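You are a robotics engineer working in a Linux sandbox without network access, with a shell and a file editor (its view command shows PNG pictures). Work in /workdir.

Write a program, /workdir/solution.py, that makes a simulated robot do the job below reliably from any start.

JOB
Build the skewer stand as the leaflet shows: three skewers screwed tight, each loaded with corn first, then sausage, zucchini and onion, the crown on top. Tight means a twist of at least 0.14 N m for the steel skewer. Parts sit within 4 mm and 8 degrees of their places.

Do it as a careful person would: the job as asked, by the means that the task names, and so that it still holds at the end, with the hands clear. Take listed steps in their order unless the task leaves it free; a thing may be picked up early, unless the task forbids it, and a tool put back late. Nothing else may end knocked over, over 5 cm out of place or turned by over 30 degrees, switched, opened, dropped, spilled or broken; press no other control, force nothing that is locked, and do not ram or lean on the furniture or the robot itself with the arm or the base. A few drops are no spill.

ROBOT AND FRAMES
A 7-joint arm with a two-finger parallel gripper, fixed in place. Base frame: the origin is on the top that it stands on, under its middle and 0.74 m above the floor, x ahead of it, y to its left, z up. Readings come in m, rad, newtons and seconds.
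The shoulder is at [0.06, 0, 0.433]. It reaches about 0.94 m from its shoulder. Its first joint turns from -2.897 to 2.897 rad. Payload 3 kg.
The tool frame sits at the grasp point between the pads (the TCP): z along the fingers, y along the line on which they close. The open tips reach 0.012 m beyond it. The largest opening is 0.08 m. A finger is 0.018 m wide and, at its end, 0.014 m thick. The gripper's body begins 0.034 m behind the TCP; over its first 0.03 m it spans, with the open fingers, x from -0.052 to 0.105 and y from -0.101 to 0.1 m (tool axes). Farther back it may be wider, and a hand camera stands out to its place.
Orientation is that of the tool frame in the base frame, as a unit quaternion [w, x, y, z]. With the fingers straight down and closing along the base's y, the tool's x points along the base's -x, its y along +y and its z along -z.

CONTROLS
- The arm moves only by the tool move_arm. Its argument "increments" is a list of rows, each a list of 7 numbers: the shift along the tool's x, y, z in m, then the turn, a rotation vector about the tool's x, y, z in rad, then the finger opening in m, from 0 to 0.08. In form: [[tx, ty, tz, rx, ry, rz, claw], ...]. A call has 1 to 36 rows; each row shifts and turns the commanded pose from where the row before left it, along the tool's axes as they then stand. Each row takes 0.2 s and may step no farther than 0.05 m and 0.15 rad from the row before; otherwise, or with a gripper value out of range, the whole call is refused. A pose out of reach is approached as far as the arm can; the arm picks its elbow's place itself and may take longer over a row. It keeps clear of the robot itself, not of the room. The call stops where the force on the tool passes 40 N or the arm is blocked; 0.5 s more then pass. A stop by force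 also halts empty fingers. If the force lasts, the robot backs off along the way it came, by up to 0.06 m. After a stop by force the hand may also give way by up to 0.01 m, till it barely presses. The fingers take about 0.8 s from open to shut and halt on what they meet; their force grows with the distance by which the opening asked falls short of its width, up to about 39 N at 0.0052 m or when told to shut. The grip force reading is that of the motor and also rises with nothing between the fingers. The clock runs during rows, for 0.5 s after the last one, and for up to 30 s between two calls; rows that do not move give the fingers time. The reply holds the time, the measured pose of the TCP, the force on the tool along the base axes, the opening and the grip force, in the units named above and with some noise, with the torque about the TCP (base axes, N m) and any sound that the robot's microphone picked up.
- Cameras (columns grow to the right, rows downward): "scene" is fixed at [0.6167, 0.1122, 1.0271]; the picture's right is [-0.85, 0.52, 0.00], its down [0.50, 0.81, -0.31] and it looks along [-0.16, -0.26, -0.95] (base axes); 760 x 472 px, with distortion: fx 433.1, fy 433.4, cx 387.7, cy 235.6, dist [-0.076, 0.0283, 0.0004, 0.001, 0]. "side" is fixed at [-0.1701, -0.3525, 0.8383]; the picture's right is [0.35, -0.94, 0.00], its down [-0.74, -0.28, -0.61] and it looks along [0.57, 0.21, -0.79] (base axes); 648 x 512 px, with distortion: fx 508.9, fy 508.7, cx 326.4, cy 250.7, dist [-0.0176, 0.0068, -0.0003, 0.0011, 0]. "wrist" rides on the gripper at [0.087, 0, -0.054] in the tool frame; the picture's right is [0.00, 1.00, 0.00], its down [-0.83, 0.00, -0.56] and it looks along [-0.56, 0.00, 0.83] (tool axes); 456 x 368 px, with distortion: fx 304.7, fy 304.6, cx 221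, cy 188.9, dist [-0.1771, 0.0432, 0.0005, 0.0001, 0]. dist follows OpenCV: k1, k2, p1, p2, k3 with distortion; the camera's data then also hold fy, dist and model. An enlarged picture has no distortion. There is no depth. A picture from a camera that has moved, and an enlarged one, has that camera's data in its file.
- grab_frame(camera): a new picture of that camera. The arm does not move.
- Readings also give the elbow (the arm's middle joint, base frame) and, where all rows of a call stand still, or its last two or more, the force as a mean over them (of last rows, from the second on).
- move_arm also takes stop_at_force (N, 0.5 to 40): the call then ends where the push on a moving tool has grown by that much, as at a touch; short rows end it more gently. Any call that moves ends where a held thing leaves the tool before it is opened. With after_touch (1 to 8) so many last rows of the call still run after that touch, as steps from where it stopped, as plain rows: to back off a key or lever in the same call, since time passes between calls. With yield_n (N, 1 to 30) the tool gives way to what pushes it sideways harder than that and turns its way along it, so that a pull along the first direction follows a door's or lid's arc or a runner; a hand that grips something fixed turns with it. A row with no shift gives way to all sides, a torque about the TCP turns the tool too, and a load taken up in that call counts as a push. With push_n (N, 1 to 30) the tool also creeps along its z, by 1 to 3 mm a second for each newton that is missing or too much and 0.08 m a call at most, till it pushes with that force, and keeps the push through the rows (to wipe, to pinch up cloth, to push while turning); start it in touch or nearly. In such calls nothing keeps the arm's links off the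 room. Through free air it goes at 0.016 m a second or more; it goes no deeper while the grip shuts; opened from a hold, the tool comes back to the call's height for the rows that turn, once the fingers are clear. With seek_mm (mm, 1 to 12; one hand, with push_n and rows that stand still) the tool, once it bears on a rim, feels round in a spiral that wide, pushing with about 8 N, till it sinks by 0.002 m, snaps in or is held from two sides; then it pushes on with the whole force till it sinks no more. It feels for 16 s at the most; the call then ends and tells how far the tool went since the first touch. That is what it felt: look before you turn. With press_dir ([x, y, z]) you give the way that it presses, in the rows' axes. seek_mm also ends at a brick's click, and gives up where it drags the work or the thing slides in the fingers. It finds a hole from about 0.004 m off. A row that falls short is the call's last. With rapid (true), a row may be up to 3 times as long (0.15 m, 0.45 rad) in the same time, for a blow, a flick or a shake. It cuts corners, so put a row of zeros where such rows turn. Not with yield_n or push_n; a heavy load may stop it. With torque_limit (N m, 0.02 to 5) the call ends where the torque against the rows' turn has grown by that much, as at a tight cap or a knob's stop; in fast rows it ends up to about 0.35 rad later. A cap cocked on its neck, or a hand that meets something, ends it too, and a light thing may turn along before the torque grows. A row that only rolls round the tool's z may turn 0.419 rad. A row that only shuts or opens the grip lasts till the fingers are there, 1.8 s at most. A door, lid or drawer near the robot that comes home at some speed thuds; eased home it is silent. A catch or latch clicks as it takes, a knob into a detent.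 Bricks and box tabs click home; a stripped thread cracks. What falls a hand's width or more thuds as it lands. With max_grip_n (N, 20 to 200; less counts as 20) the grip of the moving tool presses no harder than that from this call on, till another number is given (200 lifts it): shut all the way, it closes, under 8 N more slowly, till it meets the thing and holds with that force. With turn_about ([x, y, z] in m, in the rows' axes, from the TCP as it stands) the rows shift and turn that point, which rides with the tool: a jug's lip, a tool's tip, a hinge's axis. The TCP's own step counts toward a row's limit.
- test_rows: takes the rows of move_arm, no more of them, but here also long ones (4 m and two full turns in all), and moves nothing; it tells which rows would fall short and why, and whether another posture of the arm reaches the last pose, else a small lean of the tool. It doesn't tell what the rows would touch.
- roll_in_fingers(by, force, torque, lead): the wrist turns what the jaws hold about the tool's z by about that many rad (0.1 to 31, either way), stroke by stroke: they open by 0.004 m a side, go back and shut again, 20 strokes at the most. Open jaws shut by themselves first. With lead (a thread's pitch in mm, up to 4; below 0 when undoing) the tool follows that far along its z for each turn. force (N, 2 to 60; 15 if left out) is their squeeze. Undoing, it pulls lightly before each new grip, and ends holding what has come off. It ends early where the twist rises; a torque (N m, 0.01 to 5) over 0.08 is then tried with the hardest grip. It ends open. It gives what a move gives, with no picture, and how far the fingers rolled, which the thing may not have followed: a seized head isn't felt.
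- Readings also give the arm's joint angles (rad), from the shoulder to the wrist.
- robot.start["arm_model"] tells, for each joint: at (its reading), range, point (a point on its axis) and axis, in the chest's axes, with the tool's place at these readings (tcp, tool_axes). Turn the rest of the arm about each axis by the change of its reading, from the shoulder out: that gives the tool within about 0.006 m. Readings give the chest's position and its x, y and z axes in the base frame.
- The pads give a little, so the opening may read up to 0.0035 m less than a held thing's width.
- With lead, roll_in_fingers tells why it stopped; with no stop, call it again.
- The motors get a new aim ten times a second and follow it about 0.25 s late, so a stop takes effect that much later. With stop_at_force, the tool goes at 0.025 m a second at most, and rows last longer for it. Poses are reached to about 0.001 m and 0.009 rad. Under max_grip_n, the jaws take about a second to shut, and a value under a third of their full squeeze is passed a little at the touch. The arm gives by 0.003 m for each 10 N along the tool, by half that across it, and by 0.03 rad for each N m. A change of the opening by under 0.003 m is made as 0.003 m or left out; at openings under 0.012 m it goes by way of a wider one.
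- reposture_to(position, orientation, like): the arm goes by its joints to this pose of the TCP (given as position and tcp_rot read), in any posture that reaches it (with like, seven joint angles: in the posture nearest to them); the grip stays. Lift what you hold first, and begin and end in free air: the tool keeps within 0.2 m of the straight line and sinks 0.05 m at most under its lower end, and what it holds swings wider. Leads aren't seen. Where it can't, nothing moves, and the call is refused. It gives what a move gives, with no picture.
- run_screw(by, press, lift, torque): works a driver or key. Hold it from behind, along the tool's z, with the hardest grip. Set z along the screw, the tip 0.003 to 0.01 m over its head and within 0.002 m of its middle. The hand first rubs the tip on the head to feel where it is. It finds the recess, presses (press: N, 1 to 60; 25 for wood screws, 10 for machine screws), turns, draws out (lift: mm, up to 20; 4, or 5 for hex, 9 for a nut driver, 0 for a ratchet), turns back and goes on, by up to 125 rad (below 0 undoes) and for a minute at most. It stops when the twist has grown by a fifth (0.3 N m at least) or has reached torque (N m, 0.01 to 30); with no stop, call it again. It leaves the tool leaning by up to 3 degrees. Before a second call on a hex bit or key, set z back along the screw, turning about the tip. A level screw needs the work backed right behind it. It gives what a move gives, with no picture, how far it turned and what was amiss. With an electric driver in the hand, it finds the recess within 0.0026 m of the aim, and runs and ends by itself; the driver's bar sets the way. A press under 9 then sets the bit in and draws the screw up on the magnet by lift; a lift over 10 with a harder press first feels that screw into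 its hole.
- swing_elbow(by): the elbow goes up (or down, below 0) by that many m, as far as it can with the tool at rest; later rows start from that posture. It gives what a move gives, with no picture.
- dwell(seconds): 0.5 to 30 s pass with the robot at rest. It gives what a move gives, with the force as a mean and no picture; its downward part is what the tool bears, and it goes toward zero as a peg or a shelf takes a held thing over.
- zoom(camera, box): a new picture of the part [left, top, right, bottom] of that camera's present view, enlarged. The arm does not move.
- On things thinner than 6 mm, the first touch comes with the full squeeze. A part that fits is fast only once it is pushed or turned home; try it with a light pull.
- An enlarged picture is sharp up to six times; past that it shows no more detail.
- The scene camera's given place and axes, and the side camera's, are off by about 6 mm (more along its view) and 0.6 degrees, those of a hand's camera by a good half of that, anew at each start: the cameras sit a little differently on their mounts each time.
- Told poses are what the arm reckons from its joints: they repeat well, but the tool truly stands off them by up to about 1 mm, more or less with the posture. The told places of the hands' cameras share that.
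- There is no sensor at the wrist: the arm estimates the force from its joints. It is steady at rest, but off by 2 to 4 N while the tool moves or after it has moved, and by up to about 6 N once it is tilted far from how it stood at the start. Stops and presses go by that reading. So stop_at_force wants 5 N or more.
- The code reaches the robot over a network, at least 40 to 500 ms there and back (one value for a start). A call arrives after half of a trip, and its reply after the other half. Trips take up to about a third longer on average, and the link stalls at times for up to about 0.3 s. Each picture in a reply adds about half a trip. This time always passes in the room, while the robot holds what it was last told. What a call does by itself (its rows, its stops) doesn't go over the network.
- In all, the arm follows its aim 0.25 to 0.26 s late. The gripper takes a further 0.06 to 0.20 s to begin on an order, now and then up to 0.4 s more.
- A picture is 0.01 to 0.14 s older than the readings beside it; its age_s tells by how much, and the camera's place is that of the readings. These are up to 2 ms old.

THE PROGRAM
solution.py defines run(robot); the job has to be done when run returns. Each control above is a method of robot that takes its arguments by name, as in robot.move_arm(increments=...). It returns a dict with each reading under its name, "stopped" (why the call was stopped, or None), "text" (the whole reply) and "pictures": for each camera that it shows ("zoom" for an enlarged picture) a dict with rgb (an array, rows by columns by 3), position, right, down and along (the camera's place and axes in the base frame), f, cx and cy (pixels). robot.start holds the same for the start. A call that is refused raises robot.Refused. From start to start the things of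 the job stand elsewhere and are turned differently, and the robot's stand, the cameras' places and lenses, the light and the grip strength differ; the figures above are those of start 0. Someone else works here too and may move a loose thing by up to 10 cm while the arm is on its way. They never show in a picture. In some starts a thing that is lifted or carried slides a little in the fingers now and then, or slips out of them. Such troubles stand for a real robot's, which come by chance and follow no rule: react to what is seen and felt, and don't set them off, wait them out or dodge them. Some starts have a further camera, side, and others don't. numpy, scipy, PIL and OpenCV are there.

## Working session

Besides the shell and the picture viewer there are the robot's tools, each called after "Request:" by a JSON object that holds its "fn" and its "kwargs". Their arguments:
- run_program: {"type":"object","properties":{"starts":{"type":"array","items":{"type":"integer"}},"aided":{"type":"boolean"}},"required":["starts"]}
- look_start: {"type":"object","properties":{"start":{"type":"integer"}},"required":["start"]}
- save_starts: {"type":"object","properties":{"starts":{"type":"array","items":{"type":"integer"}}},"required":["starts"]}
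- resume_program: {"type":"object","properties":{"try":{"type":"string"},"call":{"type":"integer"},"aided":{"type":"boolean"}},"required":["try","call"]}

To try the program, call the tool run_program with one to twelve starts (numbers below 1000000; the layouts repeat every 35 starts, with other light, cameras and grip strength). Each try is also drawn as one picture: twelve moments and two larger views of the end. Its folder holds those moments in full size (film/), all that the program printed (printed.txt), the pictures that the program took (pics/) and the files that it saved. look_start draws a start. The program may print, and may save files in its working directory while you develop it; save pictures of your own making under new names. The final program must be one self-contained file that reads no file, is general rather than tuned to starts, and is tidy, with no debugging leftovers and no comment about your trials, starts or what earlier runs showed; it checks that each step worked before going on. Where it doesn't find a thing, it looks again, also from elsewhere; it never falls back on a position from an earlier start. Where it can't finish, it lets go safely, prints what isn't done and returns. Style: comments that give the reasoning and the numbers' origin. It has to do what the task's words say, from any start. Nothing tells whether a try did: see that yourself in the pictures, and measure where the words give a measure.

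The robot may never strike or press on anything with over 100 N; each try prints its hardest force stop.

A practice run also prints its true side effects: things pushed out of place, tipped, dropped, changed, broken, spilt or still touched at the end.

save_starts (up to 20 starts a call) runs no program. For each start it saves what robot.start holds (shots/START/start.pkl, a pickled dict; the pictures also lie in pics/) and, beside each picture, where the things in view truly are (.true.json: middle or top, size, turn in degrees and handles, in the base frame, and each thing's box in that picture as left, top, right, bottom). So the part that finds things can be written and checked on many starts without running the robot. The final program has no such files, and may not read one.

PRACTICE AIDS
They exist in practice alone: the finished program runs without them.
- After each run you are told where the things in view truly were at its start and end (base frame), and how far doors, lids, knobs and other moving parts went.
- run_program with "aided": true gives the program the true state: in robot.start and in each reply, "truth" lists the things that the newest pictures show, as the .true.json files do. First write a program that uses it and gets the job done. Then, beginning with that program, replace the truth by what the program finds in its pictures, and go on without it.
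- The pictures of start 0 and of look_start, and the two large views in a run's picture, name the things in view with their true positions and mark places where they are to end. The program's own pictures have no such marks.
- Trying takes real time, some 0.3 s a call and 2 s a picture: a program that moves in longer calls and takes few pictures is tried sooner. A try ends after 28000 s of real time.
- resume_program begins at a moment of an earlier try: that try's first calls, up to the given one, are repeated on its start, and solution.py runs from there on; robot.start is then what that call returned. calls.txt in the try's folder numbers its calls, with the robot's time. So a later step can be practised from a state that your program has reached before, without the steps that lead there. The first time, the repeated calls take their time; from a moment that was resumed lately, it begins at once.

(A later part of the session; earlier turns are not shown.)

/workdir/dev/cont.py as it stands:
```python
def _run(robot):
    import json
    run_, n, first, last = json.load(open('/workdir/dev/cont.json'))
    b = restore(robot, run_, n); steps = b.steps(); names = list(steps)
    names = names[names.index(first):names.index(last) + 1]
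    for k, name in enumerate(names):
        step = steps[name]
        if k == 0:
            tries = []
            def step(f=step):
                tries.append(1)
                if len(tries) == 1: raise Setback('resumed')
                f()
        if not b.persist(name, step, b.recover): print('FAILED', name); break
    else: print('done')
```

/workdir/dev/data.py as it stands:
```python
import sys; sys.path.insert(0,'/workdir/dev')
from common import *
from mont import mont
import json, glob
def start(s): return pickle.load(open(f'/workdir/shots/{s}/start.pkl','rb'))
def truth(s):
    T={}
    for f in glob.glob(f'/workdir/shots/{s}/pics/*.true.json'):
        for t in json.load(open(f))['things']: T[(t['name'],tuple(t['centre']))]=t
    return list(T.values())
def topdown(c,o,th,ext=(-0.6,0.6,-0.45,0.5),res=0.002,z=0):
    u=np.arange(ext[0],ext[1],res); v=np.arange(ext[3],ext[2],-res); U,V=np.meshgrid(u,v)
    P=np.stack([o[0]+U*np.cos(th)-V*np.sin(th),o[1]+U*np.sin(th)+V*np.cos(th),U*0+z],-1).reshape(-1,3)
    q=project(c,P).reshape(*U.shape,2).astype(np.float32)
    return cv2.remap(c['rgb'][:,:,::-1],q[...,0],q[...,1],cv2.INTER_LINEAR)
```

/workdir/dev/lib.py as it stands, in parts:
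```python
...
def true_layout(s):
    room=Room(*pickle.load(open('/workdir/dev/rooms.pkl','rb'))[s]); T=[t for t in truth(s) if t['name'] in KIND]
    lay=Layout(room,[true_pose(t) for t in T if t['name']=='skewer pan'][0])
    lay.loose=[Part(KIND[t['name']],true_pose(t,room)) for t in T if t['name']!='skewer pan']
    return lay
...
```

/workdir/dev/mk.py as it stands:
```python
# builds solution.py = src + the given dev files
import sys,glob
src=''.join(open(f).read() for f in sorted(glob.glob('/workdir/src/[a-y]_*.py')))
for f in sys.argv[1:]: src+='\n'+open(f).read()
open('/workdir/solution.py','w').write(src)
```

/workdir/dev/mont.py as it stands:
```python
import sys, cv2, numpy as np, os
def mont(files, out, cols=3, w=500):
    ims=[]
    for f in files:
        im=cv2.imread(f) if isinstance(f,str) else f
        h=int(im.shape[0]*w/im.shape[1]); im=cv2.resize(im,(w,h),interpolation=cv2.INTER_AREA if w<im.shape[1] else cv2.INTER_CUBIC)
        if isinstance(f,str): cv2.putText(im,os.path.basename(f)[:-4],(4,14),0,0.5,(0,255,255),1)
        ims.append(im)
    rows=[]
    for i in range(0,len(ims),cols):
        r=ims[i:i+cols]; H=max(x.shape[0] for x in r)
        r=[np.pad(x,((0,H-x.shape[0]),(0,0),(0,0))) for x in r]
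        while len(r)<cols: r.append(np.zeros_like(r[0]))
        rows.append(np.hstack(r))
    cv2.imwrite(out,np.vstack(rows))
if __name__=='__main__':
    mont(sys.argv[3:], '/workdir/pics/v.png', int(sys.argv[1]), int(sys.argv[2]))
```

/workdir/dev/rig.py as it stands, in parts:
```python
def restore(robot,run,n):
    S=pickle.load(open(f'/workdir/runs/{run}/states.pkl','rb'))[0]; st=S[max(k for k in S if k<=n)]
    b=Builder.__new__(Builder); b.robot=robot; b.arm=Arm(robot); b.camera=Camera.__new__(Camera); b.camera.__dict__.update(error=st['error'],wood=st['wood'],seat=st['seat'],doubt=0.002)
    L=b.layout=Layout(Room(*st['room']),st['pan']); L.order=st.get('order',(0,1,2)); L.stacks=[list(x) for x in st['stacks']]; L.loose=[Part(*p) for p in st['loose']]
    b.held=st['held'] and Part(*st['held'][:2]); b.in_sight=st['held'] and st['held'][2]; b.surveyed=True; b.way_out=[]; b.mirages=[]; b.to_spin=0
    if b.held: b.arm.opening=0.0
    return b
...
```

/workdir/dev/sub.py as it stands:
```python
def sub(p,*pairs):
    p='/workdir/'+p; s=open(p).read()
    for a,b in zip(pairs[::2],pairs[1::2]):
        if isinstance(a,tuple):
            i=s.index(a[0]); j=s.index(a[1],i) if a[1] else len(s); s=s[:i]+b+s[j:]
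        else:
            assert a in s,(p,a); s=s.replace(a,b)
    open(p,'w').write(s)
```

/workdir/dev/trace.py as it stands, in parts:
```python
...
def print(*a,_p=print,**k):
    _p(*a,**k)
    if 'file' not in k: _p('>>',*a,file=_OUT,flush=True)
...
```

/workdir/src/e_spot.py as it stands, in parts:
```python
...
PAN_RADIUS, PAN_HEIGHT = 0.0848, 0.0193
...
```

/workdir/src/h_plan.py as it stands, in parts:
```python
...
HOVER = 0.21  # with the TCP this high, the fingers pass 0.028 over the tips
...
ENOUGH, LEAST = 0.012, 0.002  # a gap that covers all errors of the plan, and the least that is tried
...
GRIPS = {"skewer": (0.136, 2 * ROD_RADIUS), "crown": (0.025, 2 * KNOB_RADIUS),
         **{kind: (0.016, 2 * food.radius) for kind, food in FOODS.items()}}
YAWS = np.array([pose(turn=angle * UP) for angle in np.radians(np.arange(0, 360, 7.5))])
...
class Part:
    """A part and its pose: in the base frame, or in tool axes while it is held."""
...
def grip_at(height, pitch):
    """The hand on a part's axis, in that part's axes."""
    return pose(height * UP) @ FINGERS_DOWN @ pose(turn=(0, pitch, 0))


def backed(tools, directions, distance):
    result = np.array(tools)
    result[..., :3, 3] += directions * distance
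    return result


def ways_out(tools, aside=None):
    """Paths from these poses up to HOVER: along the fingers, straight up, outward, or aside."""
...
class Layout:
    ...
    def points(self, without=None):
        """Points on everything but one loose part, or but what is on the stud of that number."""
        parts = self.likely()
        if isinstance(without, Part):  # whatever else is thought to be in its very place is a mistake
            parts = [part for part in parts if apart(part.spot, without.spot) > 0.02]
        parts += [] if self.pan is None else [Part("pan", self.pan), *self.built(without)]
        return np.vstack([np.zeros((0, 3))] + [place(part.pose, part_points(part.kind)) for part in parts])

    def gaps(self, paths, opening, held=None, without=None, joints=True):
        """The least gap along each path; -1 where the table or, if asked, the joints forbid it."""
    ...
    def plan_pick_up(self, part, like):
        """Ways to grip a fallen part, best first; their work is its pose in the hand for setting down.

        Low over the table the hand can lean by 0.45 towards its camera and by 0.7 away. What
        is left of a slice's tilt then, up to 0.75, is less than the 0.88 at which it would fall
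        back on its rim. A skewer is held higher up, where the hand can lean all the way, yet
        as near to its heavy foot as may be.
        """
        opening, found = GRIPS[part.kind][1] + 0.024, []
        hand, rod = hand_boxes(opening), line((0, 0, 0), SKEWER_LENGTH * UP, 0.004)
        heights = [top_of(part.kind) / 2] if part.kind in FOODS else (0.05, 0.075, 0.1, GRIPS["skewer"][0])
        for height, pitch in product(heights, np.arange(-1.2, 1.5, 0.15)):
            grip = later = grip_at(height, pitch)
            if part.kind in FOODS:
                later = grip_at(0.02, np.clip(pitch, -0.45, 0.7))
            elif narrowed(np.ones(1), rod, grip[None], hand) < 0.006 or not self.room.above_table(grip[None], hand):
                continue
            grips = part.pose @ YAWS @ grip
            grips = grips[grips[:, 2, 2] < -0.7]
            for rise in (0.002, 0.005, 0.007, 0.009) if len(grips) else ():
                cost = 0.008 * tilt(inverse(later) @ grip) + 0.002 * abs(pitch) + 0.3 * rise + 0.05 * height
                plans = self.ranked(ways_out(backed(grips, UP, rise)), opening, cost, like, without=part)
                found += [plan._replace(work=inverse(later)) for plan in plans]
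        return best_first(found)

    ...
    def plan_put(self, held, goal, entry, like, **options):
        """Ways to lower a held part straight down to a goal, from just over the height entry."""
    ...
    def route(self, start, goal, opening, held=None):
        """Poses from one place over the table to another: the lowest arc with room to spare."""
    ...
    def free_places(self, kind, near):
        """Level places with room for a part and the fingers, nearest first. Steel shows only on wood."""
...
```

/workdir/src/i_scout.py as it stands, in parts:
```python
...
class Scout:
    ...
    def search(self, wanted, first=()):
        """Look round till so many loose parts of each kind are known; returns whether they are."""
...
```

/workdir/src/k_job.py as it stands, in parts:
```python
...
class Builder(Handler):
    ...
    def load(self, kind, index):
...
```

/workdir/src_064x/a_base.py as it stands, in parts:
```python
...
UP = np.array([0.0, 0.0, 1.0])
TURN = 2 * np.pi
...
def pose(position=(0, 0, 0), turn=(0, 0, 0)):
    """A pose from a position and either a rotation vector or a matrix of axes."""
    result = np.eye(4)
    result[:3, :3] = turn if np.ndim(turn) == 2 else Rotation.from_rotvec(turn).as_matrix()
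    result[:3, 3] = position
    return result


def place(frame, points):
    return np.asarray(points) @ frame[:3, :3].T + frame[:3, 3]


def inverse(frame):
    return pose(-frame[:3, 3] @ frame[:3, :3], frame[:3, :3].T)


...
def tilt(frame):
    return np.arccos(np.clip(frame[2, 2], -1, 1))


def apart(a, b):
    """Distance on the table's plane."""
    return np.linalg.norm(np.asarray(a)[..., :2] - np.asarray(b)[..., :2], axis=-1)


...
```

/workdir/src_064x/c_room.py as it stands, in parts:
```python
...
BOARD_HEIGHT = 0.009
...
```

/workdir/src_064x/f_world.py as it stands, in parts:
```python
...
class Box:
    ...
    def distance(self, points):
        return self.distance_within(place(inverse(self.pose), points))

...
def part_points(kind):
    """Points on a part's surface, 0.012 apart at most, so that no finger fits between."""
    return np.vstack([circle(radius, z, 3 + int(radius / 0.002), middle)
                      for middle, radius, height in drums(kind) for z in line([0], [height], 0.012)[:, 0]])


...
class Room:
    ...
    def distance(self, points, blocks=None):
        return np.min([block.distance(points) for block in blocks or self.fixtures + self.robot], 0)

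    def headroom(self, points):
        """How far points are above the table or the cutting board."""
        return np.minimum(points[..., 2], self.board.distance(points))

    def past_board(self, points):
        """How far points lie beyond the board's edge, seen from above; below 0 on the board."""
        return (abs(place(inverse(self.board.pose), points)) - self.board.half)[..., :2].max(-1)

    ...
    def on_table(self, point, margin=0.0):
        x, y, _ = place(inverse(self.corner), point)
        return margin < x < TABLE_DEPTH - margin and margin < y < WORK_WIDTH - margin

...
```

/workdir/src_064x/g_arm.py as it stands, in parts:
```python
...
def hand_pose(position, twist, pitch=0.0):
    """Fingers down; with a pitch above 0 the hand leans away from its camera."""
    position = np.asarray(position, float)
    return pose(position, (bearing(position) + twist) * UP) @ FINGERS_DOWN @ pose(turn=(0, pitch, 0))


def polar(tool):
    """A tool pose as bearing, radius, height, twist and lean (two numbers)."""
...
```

```bash
cd /workdir/dev && cat > t111.py <<'EOF'
from lib import *
import time,sys
def cases(n,seed=0):
    rng=np.random.default_rng(seed)
    for trial in range(n):
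        s=int(rng.integers(35)); lay=true_layout(s); sk=[p for p in lay.loose if p.kind=='skewer']
        sk.sort(key=lambda p:apart(p.spot,lay.pan[:3,3])); k=rng.integers(len(sk)); gone=sk[k]
        for j in range(k+1): lay.loose.remove(sk[j])
        for j in range(k): lay.stacks[j]=['skewer']
        tree=cKDTree(lay.points())
        for _ in range(1000):
            u=rng.random(); foot=gone.spot*(1-u)+lay.pan[:3,3]*u+rng.normal(size=3)*(0.05,0.05,0); foot[2]=0.0135+BOARD_HEIGHT*(lay.room.past_board(foot)<0); a=rng.random()*TURN
            P=pose(foot,a*UP)@pose(turn=(0,np.radians(94.2),0))@pose(-0.009*UP); pts=place(P,part_points('skewer'))
            if tree.query(pts)[0].min()>0.004 and lay.room.distance(pts).min()>0 and apart(pts,lay.pan[:3,3]).min()>PAN_RADIUS and lay.room.headroom(pts).min()>-0.002 and lay.room.on_table(foot): break
        yield s,lay,P
def anygrip(lay,P,heights,opening,joints=True,pitches=np.arange(-3.1,3.1,0.15),yaws=YAWS):
    best=-1
    for h in heights:
        G=np.concatenate([P@yaws@grip_at(h,p) for p in pitches]); G=G[G[:,2,2]<-0.7]
        for rise in (0.003,0.007,0.01):
            best=max(best,lay.gaps(ways_out(backed(G,UP,rise)),opening,joints=joints).max())
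    return round(best*1e3)
if __name__=='__main__':
  tot=[]
  for s,lay,P in cases(50):
    like=hand_pose(P[:3,3]+0.3*UP,0); plans=lay.plan_pick_up(Part('skewer',P),like)
    a=round(max([p.gap for p in plans],default=-1)*1e3)
    b=anygrip(lay,P,(0.05,0.075,0.1),0.02); c=anygrip(lay,P,(0.009,),0.045); d=anygrip(lay,P,(0.03,0.125),0.02); e=anygrip(lay,P,(0.05,0.075,0.1),0.02,joints=False)
    print(s,P[:2,3].round(2),'direct',a,'rod',b,'foot',c,'ends',d,'nojoints',e); tot.append([a>2,b>2,max(b,c)>2,max(b,c,d)>2,e>2])
  print(np.mean(tot,0))
EOF
OMP_NUM_THREADS=1 python3 t111.py 0
```

```text
29 [ 0.17 -0.4 ] direct -1000 rod 6 foot 11 ends 16 nojoints 11
17 [ 0.41 -0.13] direct -1000 rod 10 foot 15 ends 15 nojoints 10
13 [ 0.01 -0.47] direct 29 rod 30 foot 30 ends 30 nojoints 30
2 [ 0.35 -0.06] direct 10 rod 15 foot 0 ends 9 nojoints 15
33 [0.31 0.12] direct -1000 rod 6 foot 2 ends -4 nojoints 8
27 [0.4  0.01] direct -1000 rod 22 foot -1 ends 17 nojoints 22
23 [ 0.03 -0.39] direct 30 rod 30 foot 25 ends 30 nojoints 30
17 [ 0.44 -0.14] direct 4 rod 14 foot 21 ends 19 nojoints 21
11 [ 0.16 -0.43] direct 30 rod 30 foot 27 ends 30 nojoints 30
21 [ 0.16 -0.45] direct -1000 rod 30 foot 30 ends 30 nojoints 30
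2 [ 0.34 -0.05] direct 11 rod 18 foot -5 ends 6 nojoints 19
34 [ 0.36 -0.07] direct -1000 rod 18 foot -4 ends 8 nojoints 23
23 [ 0.06 -0.44] direct -1000 rod -7 foot -4 ends -7 nojoints -7
20 [ 0.12 -0.37] direct -1000 rod 22 foot -3 ends 17 nojoints 23
4 [ 0.19 -0.3 ] direct -1000 rod -7 foot 1 ends 1 nojoints -4
34 [0.23 0.07] direct -1000 rod -10 foot -2 ends -2 nojoints -10
0 [ 0.28 -0.36] direct -1000 rod -17 foot 1 ends -2 nojoints -4
29 [ 0.2  -0.47] direct 9 rod 11 foot 11 ends 9 nojoints 15
8 [0.39 0.05] direct 30 rod 30 foot 30 ends 30 nojoints 30
18 [ 0.08 -0.46] direct 30 rod 30 foot 15 ends 30 nojoints 30
30 [ 0.16 -0.38] direct 30 rod 30 foot 2 ends 18 nojoints 30
8 [0.35 0.11] direct -1000 rod 20 foot 30 ends 30 nojoints 20
15 [ 0.28 -0.26] direct -1000 rod 27 foot 30 ends 30 nojoints 27
31 [ 0.13 -0.42] direct 16 rod 30 foot 30 ends 30 nojoints 30
17 [ 0.54 -0.11] direct 3 rod 9 foot -5 ends 6 nojoints 9
7 [ 0.22 -0.36] direct 24 rod 25 foot 17 ends 21 nojoints 25
22 [ 0.44 -0.11] direct -1000 rod -1 foot -1 ends 4 nojoints -1
1 [ 0.02 -0.44] direct 15 rod 30 foot 30 ends 30 nojoints 30
9 [ 0.19 -0.45] direct -1000 rod -2 foot -3 ends 13 nojoints 3
24 [ 0.14 -0.21] direct -1000 rod 4 foot 17 ends 14 nojoints 4
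21 [ 0.18 -0.35] direct 4 rod 11 foot 13 ends 10 nojoints 11
33 [ 0.29 -0.17] direct -1000 rod 30 foot 30 ends 30 nojoints 30
34 [ 0.39 -0.09] direct -1000 rod 6 foot 19 ends 19 nojoints 9
2 [ 0.33 -0.22] direct -1000 rod 30 foot 30 ends 30 nojoints 30
0 [ 0.25 -0.39] direct -1000 rod -22 foot -26 ends -22 nojoints -21
19 [ 0.47 -0.1 ] direct -1000 rod -6 foot 0 ends -9 nojoints -6
19 [ 0.39 -0.03] direct -1000 rod 24 foot 30 ends 30 nojoints 24
12 [ 0.09 -0.46] direct 30 rod 30 foot 30 ends 30 nojoints 30
3 [ 0.05 -0.34] direct -1000 rod 15 foot 30 ends 30 nojoints 18
28 [ 0.12 -0.42] direct 3 rod -2 foot 18 ends 14 nojoints 8
26 [ 0.19 -0.28] direct 18 rod 30 foot 14 ends 26 nojoints 30
4 [ 0.19 -0.33] direct -1000 rod -10 foot -18 ends -16 nojoints -5
12 [ 0.23 -0.4 ] direct 15 rod 24 foot 8 ends 30 nojoints 29
2 [ 0.54 -0.07] direct -1000 rod -20 foot -17 ends -18 nojoints -19
1 [ 0.11 -0.34] direct -1000 rod 25 foot 13 ends 30 nojoints 27
25 [0.41 0.33] direct -1000 rod 3 foot 2 ends 8 nojoints 3
22 [ 0.42 -0.23] direct 30 rod 30 foot 9 ends 30 nojoints 30
18 [ 0.14 -0.36] direct 30 rod 29 foot 16 ends 30 nojoints 30
22 [ 0.5  -0.12] direct 10 rod 21 foot 9 ends 13 nojoints 21
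34 [0.28 0.21] direct 30 rod 30 foot 4 ends 30 nojoints 30
[0.46 0.78 0.8  0.84 0.82]
```

```bash
cd /workdir/dev && python3 - <<'EOF'
from sub import sub
sub('src/h_plan.py','(0.05, 0.075, 0.1, GRIPS["skewer"][0])','(0.05, 0.075, 0.1, 0.13)','np.arange(-1.2, 1.5, 0.15)','np.linspace(-1.8, 1.8, 25)','(0.002, 0.005, 0.007, 0.009)','(0.002, 0.005, 0.0075, 0.01)')
EOF
cat > t112.py <<'EOF'
from t111 import *
tot=[]
for s,lay,P in cases(50):
    t0=time.time(); like=hand_pose(P[:3,3]+0.3*UP,0); plans=lay.plan_pick_up(Part('skewer',P),like); t1=time.time()
    if not plans: print(s,P[:2,3].round(2),'none'); tot.append([0,0]); continue
    p=plans[0]; held=Part('skewer',p.work); entry=HOVER-inverse(held.pose)[2,3]; Q=[]
    for k,w in enumerate(lay.free_places('skewer',p.path[-1][:3,3])[:12]):
        Q=[q for q in lay.plan_put(held,pose(w),entry,p.path[-1]) if q.gap>ENOUGH]
        if Q: break
    G=[round(lay.route(p.path[-1],q.path[-1],0.006,held).gap*1e3) for q in Q[:4]]
    g=inverse(p.work); print(s,P[:2,3].round(2),'gap %.0f lean %.2f s %.3f later %.2f rise %.0f'%(p.gap*1e3,np.pi-tilt(p.path[0]),g[2,3],np.arctan2(g[2,0],-g[2,2]),(p.path[0]-P@g)[2,3]*1e3),'| put',k,Q and (polar(Q[0].path[0]).round(2)[[1,3]].tolist(),'%.0f'%(Q[0].merit*1e3)),G,'%.1fs'%(t1-t0)); tot.append([1,bool(G and max(G)>2)])
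print(np.mean(tot,0))
EOF
OMP_NUM_THREADS=1 python3 t112.py 0
```

```text
29 [ 0.17 -0.4 ] none
17 [ 0.41 -0.13] none
13 [ 0.01 -0.47] gap 24 lean 0.44 s 0.050 later 1.20 rise 7 | put 0 ([0.4, 1.67], '14') [30, 30, 30, 30] 0.9s
2 [ 0.35 -0.06] gap 7 lean 0.59 s 0.075 later -1.05 rise 10 | put 0 ([0.45, 2.4], '14') [30, 30, 30, 30] 1.0s
33 [0.31 0.12] none
27 [0.4  0.01] gap 8 lean 0.13 s 0.075 later 1.65 rise 10 | put 0 ([0.38, 0.94], '14') [30, 30, 30, 30] 0.8s
23 [ 0.03 -0.39] gap 30 lean 0.44 s 0.050 later 1.20 rise 7 | put 0 ([0.37, 1.82], '13') [30, 30] 1.0s
17 [ 0.44 -0.14] gap 4 lean 0.32 s 0.050 later 1.35 rise 10 | put 0 ([0.38, 1.94], '14') [30, 30] 0.9s
11 [ 0.16 -0.43] gap 30 lean 0.01 s 0.075 later 1.65 rise 5 | put 2 ([0.39, 1.46], '14') [30, 30, 30, 30] 0.9s
21 [ 0.16 -0.45] gap 17 lean 0.19 s 0.075 later 1.50 rise 10 | put 0 ([0.36, 1.47], '14') [30, 30, 30, 30] 0.9s
2 [ 0.34 -0.05] gap 12 lean 0.59 s 0.075 later -1.05 rise 10 | put 0 ([0.45, 2.4], '14') [30, 30, 30, 30] 1.1s
34 [ 0.36 -0.07] none
23 [ 0.06 -0.44] none
20 [ 0.12 -0.37] gap 12 lean 0.01 s 0.075 later 1.65 rise 8 | put 10 ([0.54, 1.91], '14') [29, 27, 26, 27] 0.9s
4 [ 0.19 -0.3 ] none
34 [0.23 0.07] none
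0 [ 0.28 -0.36] none
29 [ 0.2  -0.47] gap 13 lean 0.19 s 0.075 later 1.50 rise 10 | put 1 ([0.36, -0.36], '13') [27, 30] 0.9s
8 [0.39 0.05] gap 30 lean 0.59 s 0.075 later -1.05 rise 10 | put 2 ([0.45, 3.01], '13') [30, 30, 30, 30] 0.9s
18 [ 0.08 -0.46] gap 30 lean 0.29 s 0.050 later 1.35 rise 7 | put 0 ([0.4, 1.67], '14') [30, 30, 30, 30] 1.0s
30 [ 0.16 -0.38] gap 30 lean 0.14 s 0.075 later 1.50 rise 8 | put 0 ([0.36, -0.31], '13') [17] 0.9s
8 [0.35 0.11] gap 12 lean 0.19 s 0.075 later 1.50 rise 10 | put 0 ([0.36, 1.83], '14') [30, 30, 30, 30] 0.8s
15 [ 0.28 -0.26] gap 13 lean 0.01 s 0.075 later 1.65 rise 8 | put 0 ([0.38, 1.77], '12') [30] 0.9s
31 [ 0.13 -0.42] gap 30 lean 0.13 s 0.075 later 1.65 rise 10 | put 0 ([0.36, -0.31], '13') [21] 1.0s
17 [ 0.54 -0.11] gap 8 lean 0.19 s 0.075 later 1.50 rise 10 | put 0 ([0.36, -0.19], '14') [30, 30, 30, 30] 0.9s
7 [ 0.22 -0.36] gap 22 lean 0.59 s 0.075 later -1.05 rise 10 | put 1 ([0.39, 2.3], '13') [30, 30, 30, 21] 1.1s
22 [ 0.44 -0.11] gap 2 lean 0.59 s 0.075 later -1.05 rise 10 | put 1 ([0.38, 2.51], '13') [30, 30, 30, 30] 0.9s
1 [ 0.02 -0.44] gap 14 lean 0.01 s 0.075 later 1.65 rise 5 | put 2 ([0.39, 0.13], '13') [13] 0.9s
9 [ 0.19 -0.45] none
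24 [ 0.14 -0.21] none
21 [ 0.18 -0.35] gap 8 lean 0.29 s 0.100 later -1.35 rise 10 | put 1 ([0.39, -1.16], '10') [-1000] 0.9s
33 [ 0.29 -0.17] none
34 [ 0.39 -0.09] none
2 [ 0.33 -0.22] gap 17 lean 0.01 s 0.075 later 1.65 rise 5 | put 8 ([0.45, 0.83], '14') [29, 29, 29, 29] 0.8s
0 [ 0.25 -0.39] none
19 [ 0.47 -0.1 ] none
19 [ 0.39 -0.03] none
12 [ 0.09 -0.46] gap 30 lean 0.01 s 0.075 later 1.65 rise 5 | put 1 ([0.36, -0.31], '14') [22] 0.9s
3 [ 0.05 -0.34] gap 5 lean 0.19 s 0.075 later 1.50 rise 10 | put 0 ([0.36, 2.05], '13') [30, 30, 30, 30] 0.8s
28 [ 0.12 -0.42] gap 8 lean 0.01 s 0.130 later 1.65 rise 10 | put 0 ([0.38, -0.07], '13') [19] 0.8s
26 [ 0.19 -0.28] gap 19 lean 0.32 s 0.050 later 1.35 rise 10 | put 0 ([0.39, 2.02], '14') [30, 30, 30, 30] 0.8s
4 [ 0.19 -0.33] none
12 [ 0.23 -0.4 ] gap 14 lean 0.14 s 0.075 later 1.50 rise 8 | put 0 ([0.36, 2.05], '14') [30, 30, 30, 23] 0.9s
2 [ 0.54 -0.07] none
1 [ 0.11 -0.34] gap 7 lean 0.13 s 0.075 later 1.65 rise 10 | put 3 ([0.36, 0.87], '15') [30, 30, 30, 30] 0.9s
25 [0.41 0.33] none
22 [ 0.42 -0.23] gap 30 lean 0.46 s 0.050 later 1.20 rise 10 | put 0 ([0.38, 1.94], '14') [30, 30, 30, 30] 1.1s
18 [ 0.14 -0.36] gap 14 lean 0.01 s 0.075 later 1.65 rise 5 | put 0 ([0.36, -0.57], '14') [30, 24] 0.9s
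22 [ 0.5  -0.12] gap 21 lean 0.13 s 0.075 later 1.65 rise 10 | put 2 ([0.38, 0.28], '14') [30, 30, 30, 30] 1.0s
34 [0.28 0.21] gap 30 lean 0.59 s 0.075 later -1.05 rise 10 | put 0 ([0.43, 2.66], '14') [30, 30, 30, 30] 0.9s
[0.64 0.62]
```

```bash
cd /workdir && grep -B4 -A2 "left the tool" runs/064_start100/trace.txt runs/064_start104/trace.txt runs/064_start111/trace.txt | cut -c1-200; cat dev/cont.json; echo '["064_start111",132,"screw on skewer 2","tighten skewer 2"]' > dev/cont.json; python3 dev/mk.py dev/trace.py dev/rig.py dev/cont.py; cat src/*.py > /tmp/pure.py; python3 dev/names.py /tmp/pure.py
```

```text
runs/064_start100/trace.txt-58/90 surveyed; seat [-0.3 -0.6  1.7] pan [ 0.3122 -0.3779] true-est [-0.1  0.2  0. ] tilt 0 {'skewer': [1.0, 1.0, 1.0], 'corn': [1.0, 1.0, 1.0], 'sausage': [1.0, 1.0, 1.0]
runs/064_start100/trace.txt-58/90 SCREW_ON 0
runs/064_start100/trace.txt-63/102   locate 2 skewer True [ 0.141 -0.335  0.   ] tilt 0 true-est [1.3 0.9 0. ] tilt 0
runs/064_start100/trace.txt-63/102   plan gap 30 lean 0.15 r 0.34 twist -6 q3 -0.77
runs/064_start100/trace.txt:67/108   ! stopped in row 4: the held thing left the tool z 0.1924 F [0.9, -2.2, 0.3]
runs/064_start100/trace.txt:>> Try 1 to screw on skewer 1 failed: stopped in row 4: the held thing left the tool; the commanded pose is now the measured one
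runs/064_start100/trace.txt-70/112   elbow 0.25 -> 0.16 q3 -0.56 [-0.1  0.1 -0.8]
runs/064_start100/trace.txt-81/128   follow_pan [-0.1 -0.2] -0.04 deg true-est [0.1 0.5 0. ] tilt 0
--
runs/064_start100/trace.txt-219/450   skewer [(0.092, -174.0, 0)]
runs/064_start100/trace.txt-219/450 SCREW_ON 2
runs/064_start100/trace.txt-224/458   locate 2 skewer True [ 0.015 -0.305  0.   ] tilt 0 true-est [261.1 -50.8  14. ] tilt 0
runs/064_start100/trace.txt-224/458   plan gap 30 lean 0.30 r 0.31 twist 8 q3 -0.76
runs/064_start100/trace.txt:230/467   ! stopped in row 14: the held thing left the tool z 0.331 F [1.2, 1.1, -0.6]
runs/064_start100/trace.txt:>> Try 1 to screw on skewer 3 failed: stopped in row 14: the held thing left the tool; the commanded pose is now the measured one
runs/064_start100/trace.txt-267/567   elbow -0.37 -> -0.15 q3 0.31 [ 0.2  0.2 -0.4]
runs/064_start100/trace.txt-276/580   follow_pan [-0.2 -0.2] -0.02 deg true-est [ 0.2 -0.2  0. ] tilt 0
--
runs/064_start104/trace.txt-60/103   elbow 0.33 -> 0.08 q3 0.21 [ 0.2  0.  -0.2]
runs/064_start104/trace.txt-60/103   reposture from [ 0.21 -0.36  0.21  2.64  0.09  0.85  0.43]
runs/064_start104/trace.txt-67/112   locate 2 skewer True [ 0.381 -0.089  0.   ] tilt 0 true-est [-0.2 -0.1  0. ] tilt 0
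runs/064_start104/trace.txt-67/112   plan gap 30 lean 0.45 r 0.33 twist 8 q3 -0.02
runs/064_start104/trace.txt:73/121   ! stopped in row 7: the held thing left the tool heard: thud z 0.3311 F [-0.1, -0.5, 0.6]
runs/064_start104/trace.txt:>> Try 1 to screw on skewer 1 failed: stopped in row 7: the held thing left the tool; the commanded pose is now the measured one
runs/064_start104/trace.txt-81/143   elbow -0.61 -> -0.61 q3 -1.70 [0. 0. 0.]
runs/064_start104/trace.txt-83/148   elbow -0.32 -> -0.32 q3 -1.68 [0. 0. 0.]
--
runs/064_start104/trace.txt-193/425   skewer [(0.092, -52.0, 0)]
runs/064_start104/trace.txt-193/425 SCREW_ON 1
runs/064_start104/trace.txt-198/433   locate 2 skewer True [ 0.269 -0.151  0.   ] tilt 0 true-est [ 43.8 231.7  14. ] tilt 0
runs/064_start104/trace.txt-198/433   plan gap 30 lean 0.45 r 0.26 twist 6 q3 -0.27
runs/064_start104/trace.txt:202/439   ! stopped in row 4: the held thing left the tool z 0.1904 F [-0.9, 2.1, -1.6]
runs/064_start104/trace.txt:>> Try 1 to screw on skewer 2 failed: stopped in row 4: the held thing left the tool; the commanded pose is now the measured one
runs/064_start104/trace.txt-206/452   elbow -0.27 -> -0.27 q3 -1.91 [0. 0. 0.]
runs/064_start104/trace.txt-212/463   elbow 0.41 -> 0.41 q3 -1.72 [0. 0. 0.]
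--
runs/064_start104/trace.txt-237/501   follow_pan [ 0.3 -0.1] 0.00 deg true-est [-1.  -0.1  0. ] tilt 0
runs/064_start104/trace.txt-237/501 SCREW_ON 1
runs/064_start104/trace.txt-242/509   locate 2 skewer True [ 0.281 -0.156  0.   ] tilt 0 true-est [ 31.8 236.8  14. ] tilt 0
runs/064_start104/trace.txt-242/509   plan gap 30 lean 0.45 r 0.27 twist 50 q3 -0.53
runs/064_start104/trace.txt:248/517   ! stopped in row 8: the held thing left the tool heard: thud z 0.3317 F [-0.9, 0.7, 0.1]
runs/064_start104/trace.txt:>> Try 3 to screw on skewer 2 failed: stopped in row 8: the held thing left the tool; the commanded pose is now the measured one
runs/064_start104/trace.txt-256/538   elbow -0.54 -> -0.54 q3 -1.72 [0. 0. 0.]
runs/064_start104/trace.txt-266/565   elbow 0.23 -> 0.12 q3 -0.24 [ 0.4 -0.3 -0.6]
--
runs/064_start111/trace.txt-121/224   skewer [(0.092, -82.0, 0)]
runs/064_start111/trace.txt-121/224 SCREW_ON 1
runs/064_start111/trace.txt-126/230   locate 2 skewer True [ 0.015 -0.418  0.   ] tilt 0 true-est [ 0.6 -0.1  0. ] tilt 0
runs/064_start111/trace.txt-126/230   plan gap 30 lean 0.00 r 0.42 twist 29 q3 -0.71
runs/064_start111/trace.txt:132/238   ! stopped in row 9: the held thing left the tool heard: thud z 0.331 F [-2.7, -2.7, -2.1]
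runs/064_start111/trace.txt:>> Try 1 to screw on skewer 2 failed: stopped in row 9: the held thing left the tool; the commanded pose is now the measured one
runs/064_start111/trace.txt-134/245   elbow -0.28 -> -0.28 q3 -1.68 [0. 0. 0.]
runs/064_start111/trace.txt-139/258   elbow 0.26 -> 0.17 q3 -0.65 [0. 0. 0.]
["059_start70", 490, "put zucchini on skewer 1", "put zucchini on skewer 3"]
unused local side finger
unused local grow finger
unused local inner finger
unused local eye corner_shape
unused local eye leaflet_shape
unused local eye board_shape
unused local across __init__
unused local match fit_askew
unused local tab spot_pan
unused local eye skewer_shape
unused local step rim
unused local frame part_boxes
unused local middle hide_part
unused local radius hide_part
unused local elbow __init__
unused local points distance
unused local top ways_out
unused local tools descents
unused local without built
unused local missing likely
unused local yaws plan_drag
unused local hand plan_drag
unused local values genexpr
unused local self plan_strokes
unused local index plan_strokes
unused local drop plan_strokes
unused local low route
unused local high route
unused local room find_pan
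unused local kind sure_of
unused local others examine
unused local known find
unused local start turning
unused local lead turning
unused local stud turning
unused local plan tighten
unused local start tighten
no attribute self.FORE 770
no attribute arm.STRETCHED 1174
no attribute self.STRETCHED 787
no attribute self.FORE 765
no attribute self.UPPER 765
no attribute self.FORE 765
never read ['use', 'frames']
lines 2105 over 110: 63 over 100: 178
```

```bash
cd /workdir && python3 - <<'EOF'
import glob,re,collections
tot=collections.Counter(); drop=collections.Counter(); slid=collections.Counter(); per=[]
for f in sorted(glob.glob('runs/*/trace.txt')):
    r=int(f.split('/')[1][:3])
    if r<27: continue
    kind=None; n=0; ev=[]
    for l in open(f):
        m=re.search(r'locate 2 (\w+) True',l)
        if m: kind=m.group(1); tot[kind]+=1; n+=1
        m=re.search(r'plan gap (\d+) lean ([\d.]+)',l)
        if m: lean=m.group(2)
        if '! stopped' in l and 'left the tool' in l: drop[kind]+=1; ev.append('%d:%s(%s,z%s)'%(n,kind,lean,re.search(r' z ([\d.]+)',l).group(1)[:4]))
        if l.startswith('>>') and 'has slid' in l: slid[kind]+=1; ev.append('%d:slid-%s'%(n,kind))
        if l.startswith('>>') and 'has slipped' in l: drop[kind]+=1; ev.append('%d:slipped-%s'%(n,kind))
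    if n>5: per.append((f.split('/')[1],n,ev))
print(tot,drop,slid,sep='\n'); print(len(per),sum(bool(p[2]) for p in per))
for p in per:
    if p[2]: print(*p)
EOF
```

```text
Counter({'skewer': 279, 'onion': 238, 'sausage': 233, 'zucchini': 232, 'corn': 228, 'crown': 100})
Counter({None: 15, 'skewer': 10, 'onion': 6, 'corn': 5, 'crown': 3, 'zucchini': 2, 'sausage': 1})
Counter({'crown': 11, 'zucchini': 4, 'onion': 3, 'sausage': 1})
75 24
027_start19 19 ['17:slid-crown', '18:slid-crown']
027_start2 23 ['22:crown(0.45,z0.20)']
029_start1 25 ['18:slid-crown', '19:slid-crown', '20:slid-crown', '21:slid-crown', '22:slid-crown', '23:slid-crown', '24:slid-crown', '25:slid-crown']
029_start12 19 ['13:slid-zucchini']
029_start14 20 ['6:corn(0.00,z0.18)']
036_start17 19 ['6:corn(0.30,z0.16)', '11:slid-zucchini', '17:onion(0.45,z0.18)']
036_start18 19 ['1:skewer(0.00,z0.19)']
043_start15 17 ['1:skewer(0.30,z0.15)']
043_start22 18 ['4:corn(0.30,z0.12)']
043_start30 18 ['10:slid-zucchini']
046_start35 17 ['14:onion(0.00,z0.21)']
046_start36 17 ['16:slid-crown']
046_start37 17 ['15:onion(0.15,z0.13)']
058_start51 19 ['4:corn(0.00,z0.16)', '6:corn(0.00,z0.21)', '18:crown(0.45,z0.15)']
058_start59 24 ['7:sausage(0.45,z0.20)', '21:slid-onion']
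059_start66 15 ['13:onion(0.00,z0.21)']
059_start70 16 ['10:zucchini(0.30,z0.13)', '12:zucchini(0.15,z0.20)']
059_start94 18 ['17:crown(0.75,z0.10)']
059_start97 20 ['2:skewer(0.00,z0.19)', '10:slid-sausage', '18:slid-onion']
064_start104 10 ['1:skewer(0.45,z0.33)', '3:skewer(0.45,z0.19)', '5:skewer(0.45,z0.33)']
064_start105 17 ['3:skewer(0.00,z0.19)']
064_start108 19 ['14:onion(0.15,z0.21)', '16:slid-onion']
064_start109 17 ['15:onion(0.15,z0.21)']
064_start111 9 ['2:skewer(0.00,z0.33)']
```

Request:
{"fn": "resume_program", "kwargs": {"try": "064_start111", "call": 132, "aided": true}}

```text
start 111: the program ran to its end; ended at 404 s after 89 calls; force stops 0; side effects: none; picture: runs/065_start111/film.png
truly, at the start (base frame, m): skewer pan middle [0.223, -0.344, 0.013], turned -174.0 degrees; corn wheel middle [0.385, -0.366, 0.023], turned 63.0 degrees; sausage slice middle [0.503, -0.542, 0.013], turned 51.0 degrees; zucchini slice middle [0.606, -0.243, 0.011], turned 159.0 degrees; onion slice middle [0.578, -0.554, 0.012], turned 112.0 degrees; corn wheel middle [0.445, -0.094, 0.014], turned 30.0 degrees; sausage slice middle [0.566, -0.161, 0.013], turned 85.0 degrees; zucchini slice middle [0.62, -0.397, 0.011], turned -29.0 degrees; onion slice middle [0.475, -0.24, 0.021], turned -169.0 degrees; corn wheel middle [0.266, -0.136, 0.014], turned 110.0 degrees; sausage slice middle [0.609, -0.313, 0.013], turned -154.0 degrees; zucchini slice middle [0.534, -0.347, 0.02], turned -37.0 degrees; onion slice middle [0.4, -0.284, 0.021], turned 42.0 degrees; skewer crown middle [-0.015, -0.328, 0.017], turned 174.0 degrees; steel skewer middle [0.064, -0.419, 0.078], turned -176.0 degrees; steel skewer middle [0.016, -0.418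, 0.078], turned 175.0 degrees
truly, at the end (base frame, m): skewer pan middle [0.223, -0.342, 0.013], turned -175.0 degrees; corn wheel middle [0.385, -0.366, 0.023], turned 63.0 degrees; sausage slice middle [0.503, -0.542, 0.013], turned 51.0 degrees; zucchini slice middle [0.606, -0.243, 0.011], turned 159.0 degrees; onion slice middle [0.578, -0.554, 0.012], turned 112.0 degrees; corn wheel middle [0.445, -0.094, 0.014], turned 30.0 degrees; sausage slice middle [0.566, -0.161, 0.013], turned 85.0 degrees; zucchini slice middle [0.62, -0.397, 0.011], turned -29.0 degrees; onion slice middle [0.475, -0.24, 0.021], turned -169.0 degrees; corn wheel middle [0.266, -0.136, 0.014], turned 110.0 degrees; sausage slice middle [0.609, -0.313, 0.013], turned -154.0 degrees; zucchini slice middle [0.534, -0.347, 0.02], turned -37.0 degrees; onion slice middle [0.4, -0.284, 0.021], turned 42.0 degrees; skewer crown middle [-0.015, -0.328, 0.017], turned 174.0 degrees; steel skewer middle [0.186, -0.336, 0.092], turned -82.0 degrees; steel skewer middle [0.15, -0.448, 0.009], turned -94.0 degrees
Try 1 to screw on skewer 2 failed: resumed
Try 2 to screw on skewer 2 failed: the skewer is not where it was
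done
```

```bash
cd /workdir && cut -c1-190 runs/065_start111/trace.txt
```

```text
>> Try 1 to screw on skewer 2 failed: resumed
9/251   follow_pan [-0.  -0.1] 0.02 deg true-est [ 0.2 -0.7  0. ] tilt 0
9/251 SCREW_ON 1
10/254   elbow 0.53 -> 0.53 q3 -2.16 [0. 0. 0.]
>> Try 2 to screw on skewer 2 failed: the skewer is not where it was
24/274   follow_pan [0.1 0.1] -0.06 deg true-est [ 0.2 -0.8  0. ] tilt 0
24/274 SCREW_ON 1
29/280   locate 2 skewer True [-0.02  -0.485  0.   ] tilt 0 true-est [169.5  37.4 -69. ] tilt 95
29/280   plan gap 30 lean 0.00 r 0.49 twist 152 q3 -0.00
36/290   held o 0.0056 ref-est [0.4 0.3 0. ] now-ref [-0.2 -0.  -0. ] 0.0 deg s0.98 true-est [-41.8  57.3 -19.1] tilt 0
39/296   ! stopped in row 17: touch z 0.153 F [-0.7, -0.4, -1.7]
39/296   sink off [-0.1 -0.1] -> [ 0.  -1.3] z 0.0172
45/337   skewer []
45/337 TIGHTEN 1
53/346   follow_pan [-0.5 -0.3] -0.46 deg true-est [ 0.5 -0.3  0. ] tilt 0
60/365   twist 0.08 0.0281
64/371   twist 0.12 0.0281
68/376   twist 0.18 0.0281
72/382   twist 0.33 0.0281
76/387   twist 0.34 0.0281
80/391   twist 0.13 0.0281
89/404   follow_pan [0.4 0.8] 0.38 deg true-est [ 0.1 -0.1  0. ] tilt 0
89/404   skewer []
>> done
89/404 END real 139 cpu 5
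```

View /workdir/runs/065_start111/film.png

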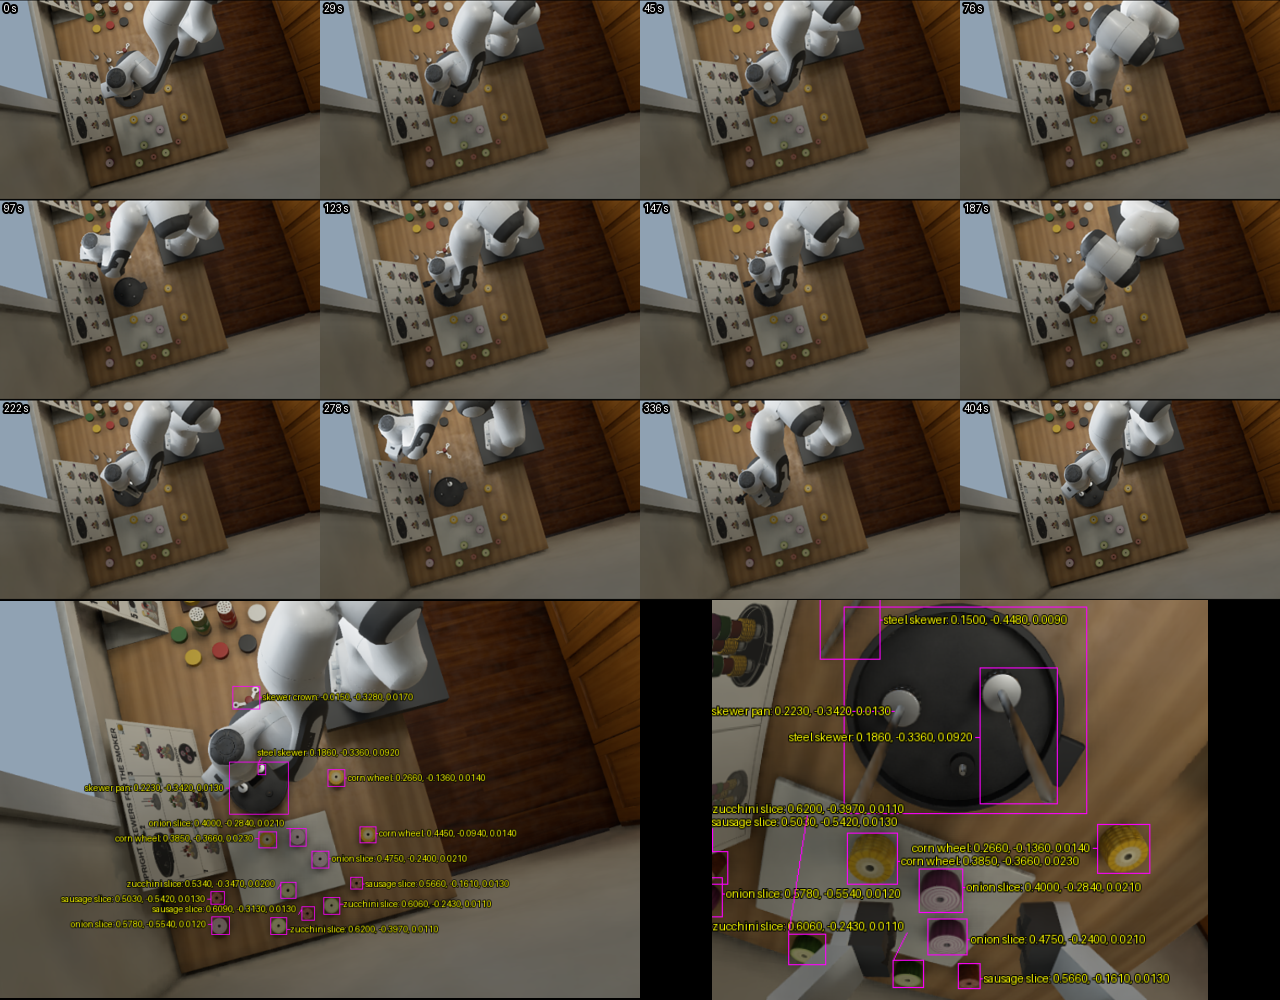

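```bash
cd /workdir/dev && python3 - <<'EOF'
from sub import sub
sub('dev/rig.py','''    S=pickle.load(open(f'/workdir/runs/{run}/states.pkl','rb'))[0]; st=S[max(k for k in S if k<=n)]''','''    S,_,C=pickle.load(open(f'/workdir/runs/{run}/states.pkl','rb')); k=max(k for k in S if k<=n); st=S[k]
    if st['held']: at=[c[3] for c in C if c[0]==k][0]; st['loose']=[p for p in st['loose'] if p[0]!=st['held'][0] or apart(p[1][:3,3],at)>0.015]''')
EOF
cd ..; echo '["064_start111",132,"screw on skewer 2","screw on skewer 2"]' > dev/cont.json; python3 dev/mk.py dev/trace.py dev/rig.py dev/cont.py
```

```text
(no output)
```

Request:
{"fn": "resume_program", "kwargs": {"try": "064_start111", "call": 132, "aided": true}}

```text
start 111: the program ran to its end; ended at 243 s after 0 calls; force stops 0; side effects: sk rod1 is still touched; picture: runs/066_start111/film.png
truly, at the start (base frame, m): skewer pan middle [0.223, -0.344, 0.013], turned -174.0 degrees; corn wheel middle [0.385, -0.366, 0.023], turned 63.0 degrees; sausage slice middle [0.503, -0.542, 0.013], turned 51.0 degrees; zucchini slice middle [0.606, -0.243, 0.011], turned 159.0 degrees; onion slice middle [0.578, -0.554, 0.012], turned 112.0 degrees; corn wheel middle [0.445, -0.094, 0.014], turned 30.0 degrees; sausage slice middle [0.566, -0.161, 0.013], turned 85.0 degrees; zucchini slice middle [0.62, -0.397, 0.011], turned -29.0 degrees; onion slice middle [0.475, -0.24, 0.021], turned -169.0 degrees; corn wheel middle [0.266, -0.136, 0.014], turned 110.0 degrees; sausage slice middle [0.609, -0.313, 0.013], turned -154.0 degrees; zucchini slice middle [0.534, -0.347, 0.02], turned -37.0 degrees; onion slice middle [0.4, -0.284, 0.021], turned 42.0 degrees; skewer crown middle [-0.015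, -0.328, 0.017], turned 174.0 degrees; steel skewer middle [0.064, -0.419, 0.078], turned -176.0 degrees; steel skewer middle [0.016, -0.418, 0.078], turned 175.0 degrees
truly, at the end (base frame, m): skewer pan middle [0.223, -0.343, 0.013], turned -175.0 degrees; corn wheel middle [0.385, -0.366, 0.023], turned 63.0 degrees; sausage slice middle [0.503, -0.542, 0.013], turned 51.0 degrees; zucchini slice middle [0.606, -0.243, 0.011], turned 159.0 degrees; onion slice middle [0.578, -0.554, 0.012], turned 112.0 degrees; corn wheel middle [0.445, -0.094, 0.014], turned 30.0 degrees; sausage slice middle [0.566, -0.161, 0.013], turned 85.0 degrees; zucchini slice middle [0.62, -0.397, 0.011], turned -29.0 degrees; onion slice middle [0.475, -0.24, 0.021], turned -169.0 degrees; corn wheel middle [0.266, -0.136, 0.014], turned 110.0 degrees; sausage slice middle [0.609, -0.313, 0.013], turned -154.0 degrees; zucchini slice middle [0.534, -0.347, 0.02], turned -37.0 degrees; onion slice middle [0.4, -0.284, 0.021], turned 42.0 degrees; skewer crown middle [-0.015, -0.328, 0.017], turned 174.0 degrees; steel skewer middle [0.186, -0.337, 0.092], turned -82.0 degrees; steel skewer middle [0.228, -0.396, 0.11], turned -8.0 degrees
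Traceback (most recent call last):
  File "solution.py", line 2180, in run
    try: _run(spy)
         ~~~~^^^^^
  File "solution.py", line 2255, in _run
    b = restore(robot, run_, n); steps = b.steps(); names = list(steps)
  File "solution.py", line 2189, in restore
    if st['held']: at=[c[3] for c in C if c[0]==k][0]; st['loose']=[p for p in st['loose'] if p[0]!=st['held'][0] or apart(p[1][:3,3],at)>0.015]
                                                                                                                     ~~~~~^^^^^^^^^^^^^^^
  File "solution.py", line 76, in apart
    return np.linalg.norm(np.asarray(a)[..., :2] - np.asarray(b)[..., :2], axis=-1)
                                                   ~~~~~~~~~~~~~^^^^^^^^^
IndexError: too many indices for array: array is 0-dimensional, but 1 were indexed
```

```bash
cd /workdir && cut -c1-190 runs/066_start111/trace.txt
```

```text
>> Traceback (most recent call last):
  File "solution.py", line 2180, in run
    try: _run(spy)
         ~~~~^^^^^
  File "solution.py", line 2255, in _run
    b = restore(robot, run_, n); steps = b.steps(); names = list(steps)
  File "solution.py", line 2189, in restore
    if st['held']: at=[c[3] for c in C if c[0]==k][0]; st['loose']=[p for p in st['loose'] if p[0]!=st['held'][0] or apart(p[1][:3,3],at)>0.015]
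                                                                                                                     ~~~~~^^^^^^^^^^^^^^^
  File "solution.py", line 76, in apart
    return np.linalg.norm(np.asarray(a)[..., :2] - np.asarray(b)[..., :2], axis=-1)
                                                   ~~~~~~~~~~~~~^^^^^^^^^
IndexError: too many indices for array: array is 0-dimensional, but 1 were indexed

0/0 END real 0 cpu 0
```

```bash
cd /workdir && sed -i 's/at=\[c\[3\] for c in C if c\[0\]==k\]\[0\]/at=[c[3] for c in C if c[0]<=k and c[3] is not None][-1]/' dev/rig.py; python3 dev/mk.py dev/trace.py dev/rig.py dev/cont.py
```

```text
(no output)
```

Request:
{"fn": "resume_program", "kwargs": {"try": "064_start111", "call": 132, "aided": true}}

```text
start 111: the program ran to its end; ended at 340 s after 45 calls; force stops 0; side effects: none; picture: runs/067_start111/film.png
truly, at the start (base frame, m): skewer pan middle [0.223, -0.344, 0.013], turned -174.0 degrees; corn wheel middle [0.385, -0.366, 0.023], turned 63.0 degrees; sausage slice middle [0.503, -0.542, 0.013], turned 51.0 degrees; zucchini slice middle [0.606, -0.243, 0.011], turned 159.0 degrees; onion slice middle [0.578, -0.554, 0.012], turned 112.0 degrees; corn wheel middle [0.445, -0.094, 0.014], turned 30.0 degrees; sausage slice middle [0.566, -0.161, 0.013], turned 85.0 degrees; zucchini slice middle [0.62, -0.397, 0.011], turned -29.0 degrees; onion slice middle [0.475, -0.24, 0.021], turned -169.0 degrees; corn wheel middle [0.266, -0.136, 0.014], turned 110.0 degrees; sausage slice middle [0.609, -0.313, 0.013], turned -154.0 degrees; zucchini slice middle [0.534, -0.347, 0.02], turned -37.0 degrees; onion slice middle [0.4, -0.284, 0.021], turned 42.0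 degrees; skewer crown middle [-0.015, -0.328, 0.017], turned 174.0 degrees; steel skewer middle [0.064, -0.419, 0.078], turned -176.0 degrees; steel skewer middle [0.016, -0.418, 0.078], turned 175.0 degrees
truly, at the end (base frame, m): skewer pan middle [0.223, -0.343, 0.013], turned -175.0 degrees; corn wheel middle [0.385, -0.366, 0.023], turned 63.0 degrees; sausage slice middle [0.503, -0.542, 0.013], turned 51.0 degrees; zucchini slice middle [0.606, -0.243, 0.011], turned 159.0 degrees; onion slice middle [0.578, -0.554, 0.012], turned 112.0 degrees; corn wheel middle [0.445, -0.094, 0.014], turned 30.0 degrees; sausage slice middle [0.566, -0.161, 0.013], turned 85.0 degrees; zucchini slice middle [0.62, -0.397, 0.011], turned -29.0 degrees; onion slice middle [0.475, -0.24, 0.021], turned -169.0 degrees; corn wheel middle [0.266, -0.136, 0.014], turned 110.0 degrees; sausage slice middle [0.609, -0.313, 0.013], turned -154.0 degrees; zucchini slice middle [0.534, -0.347, 0.02], turned -37.0 degrees; onion slice middle [0.4, -0.284, 0.021], turned 42.0 degrees; skewer crown middle [-0.015, -0.328, 0.017], turned 174.0 degrees; steel skewer middle [0.186, -0.337, 0.092], turned -82.0 degrees; steel skewer middle [-0.089, -0.419, 0.078], turned -104.0 degrees
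Try 1 to screw on skewer 2 failed: resumed
done
```

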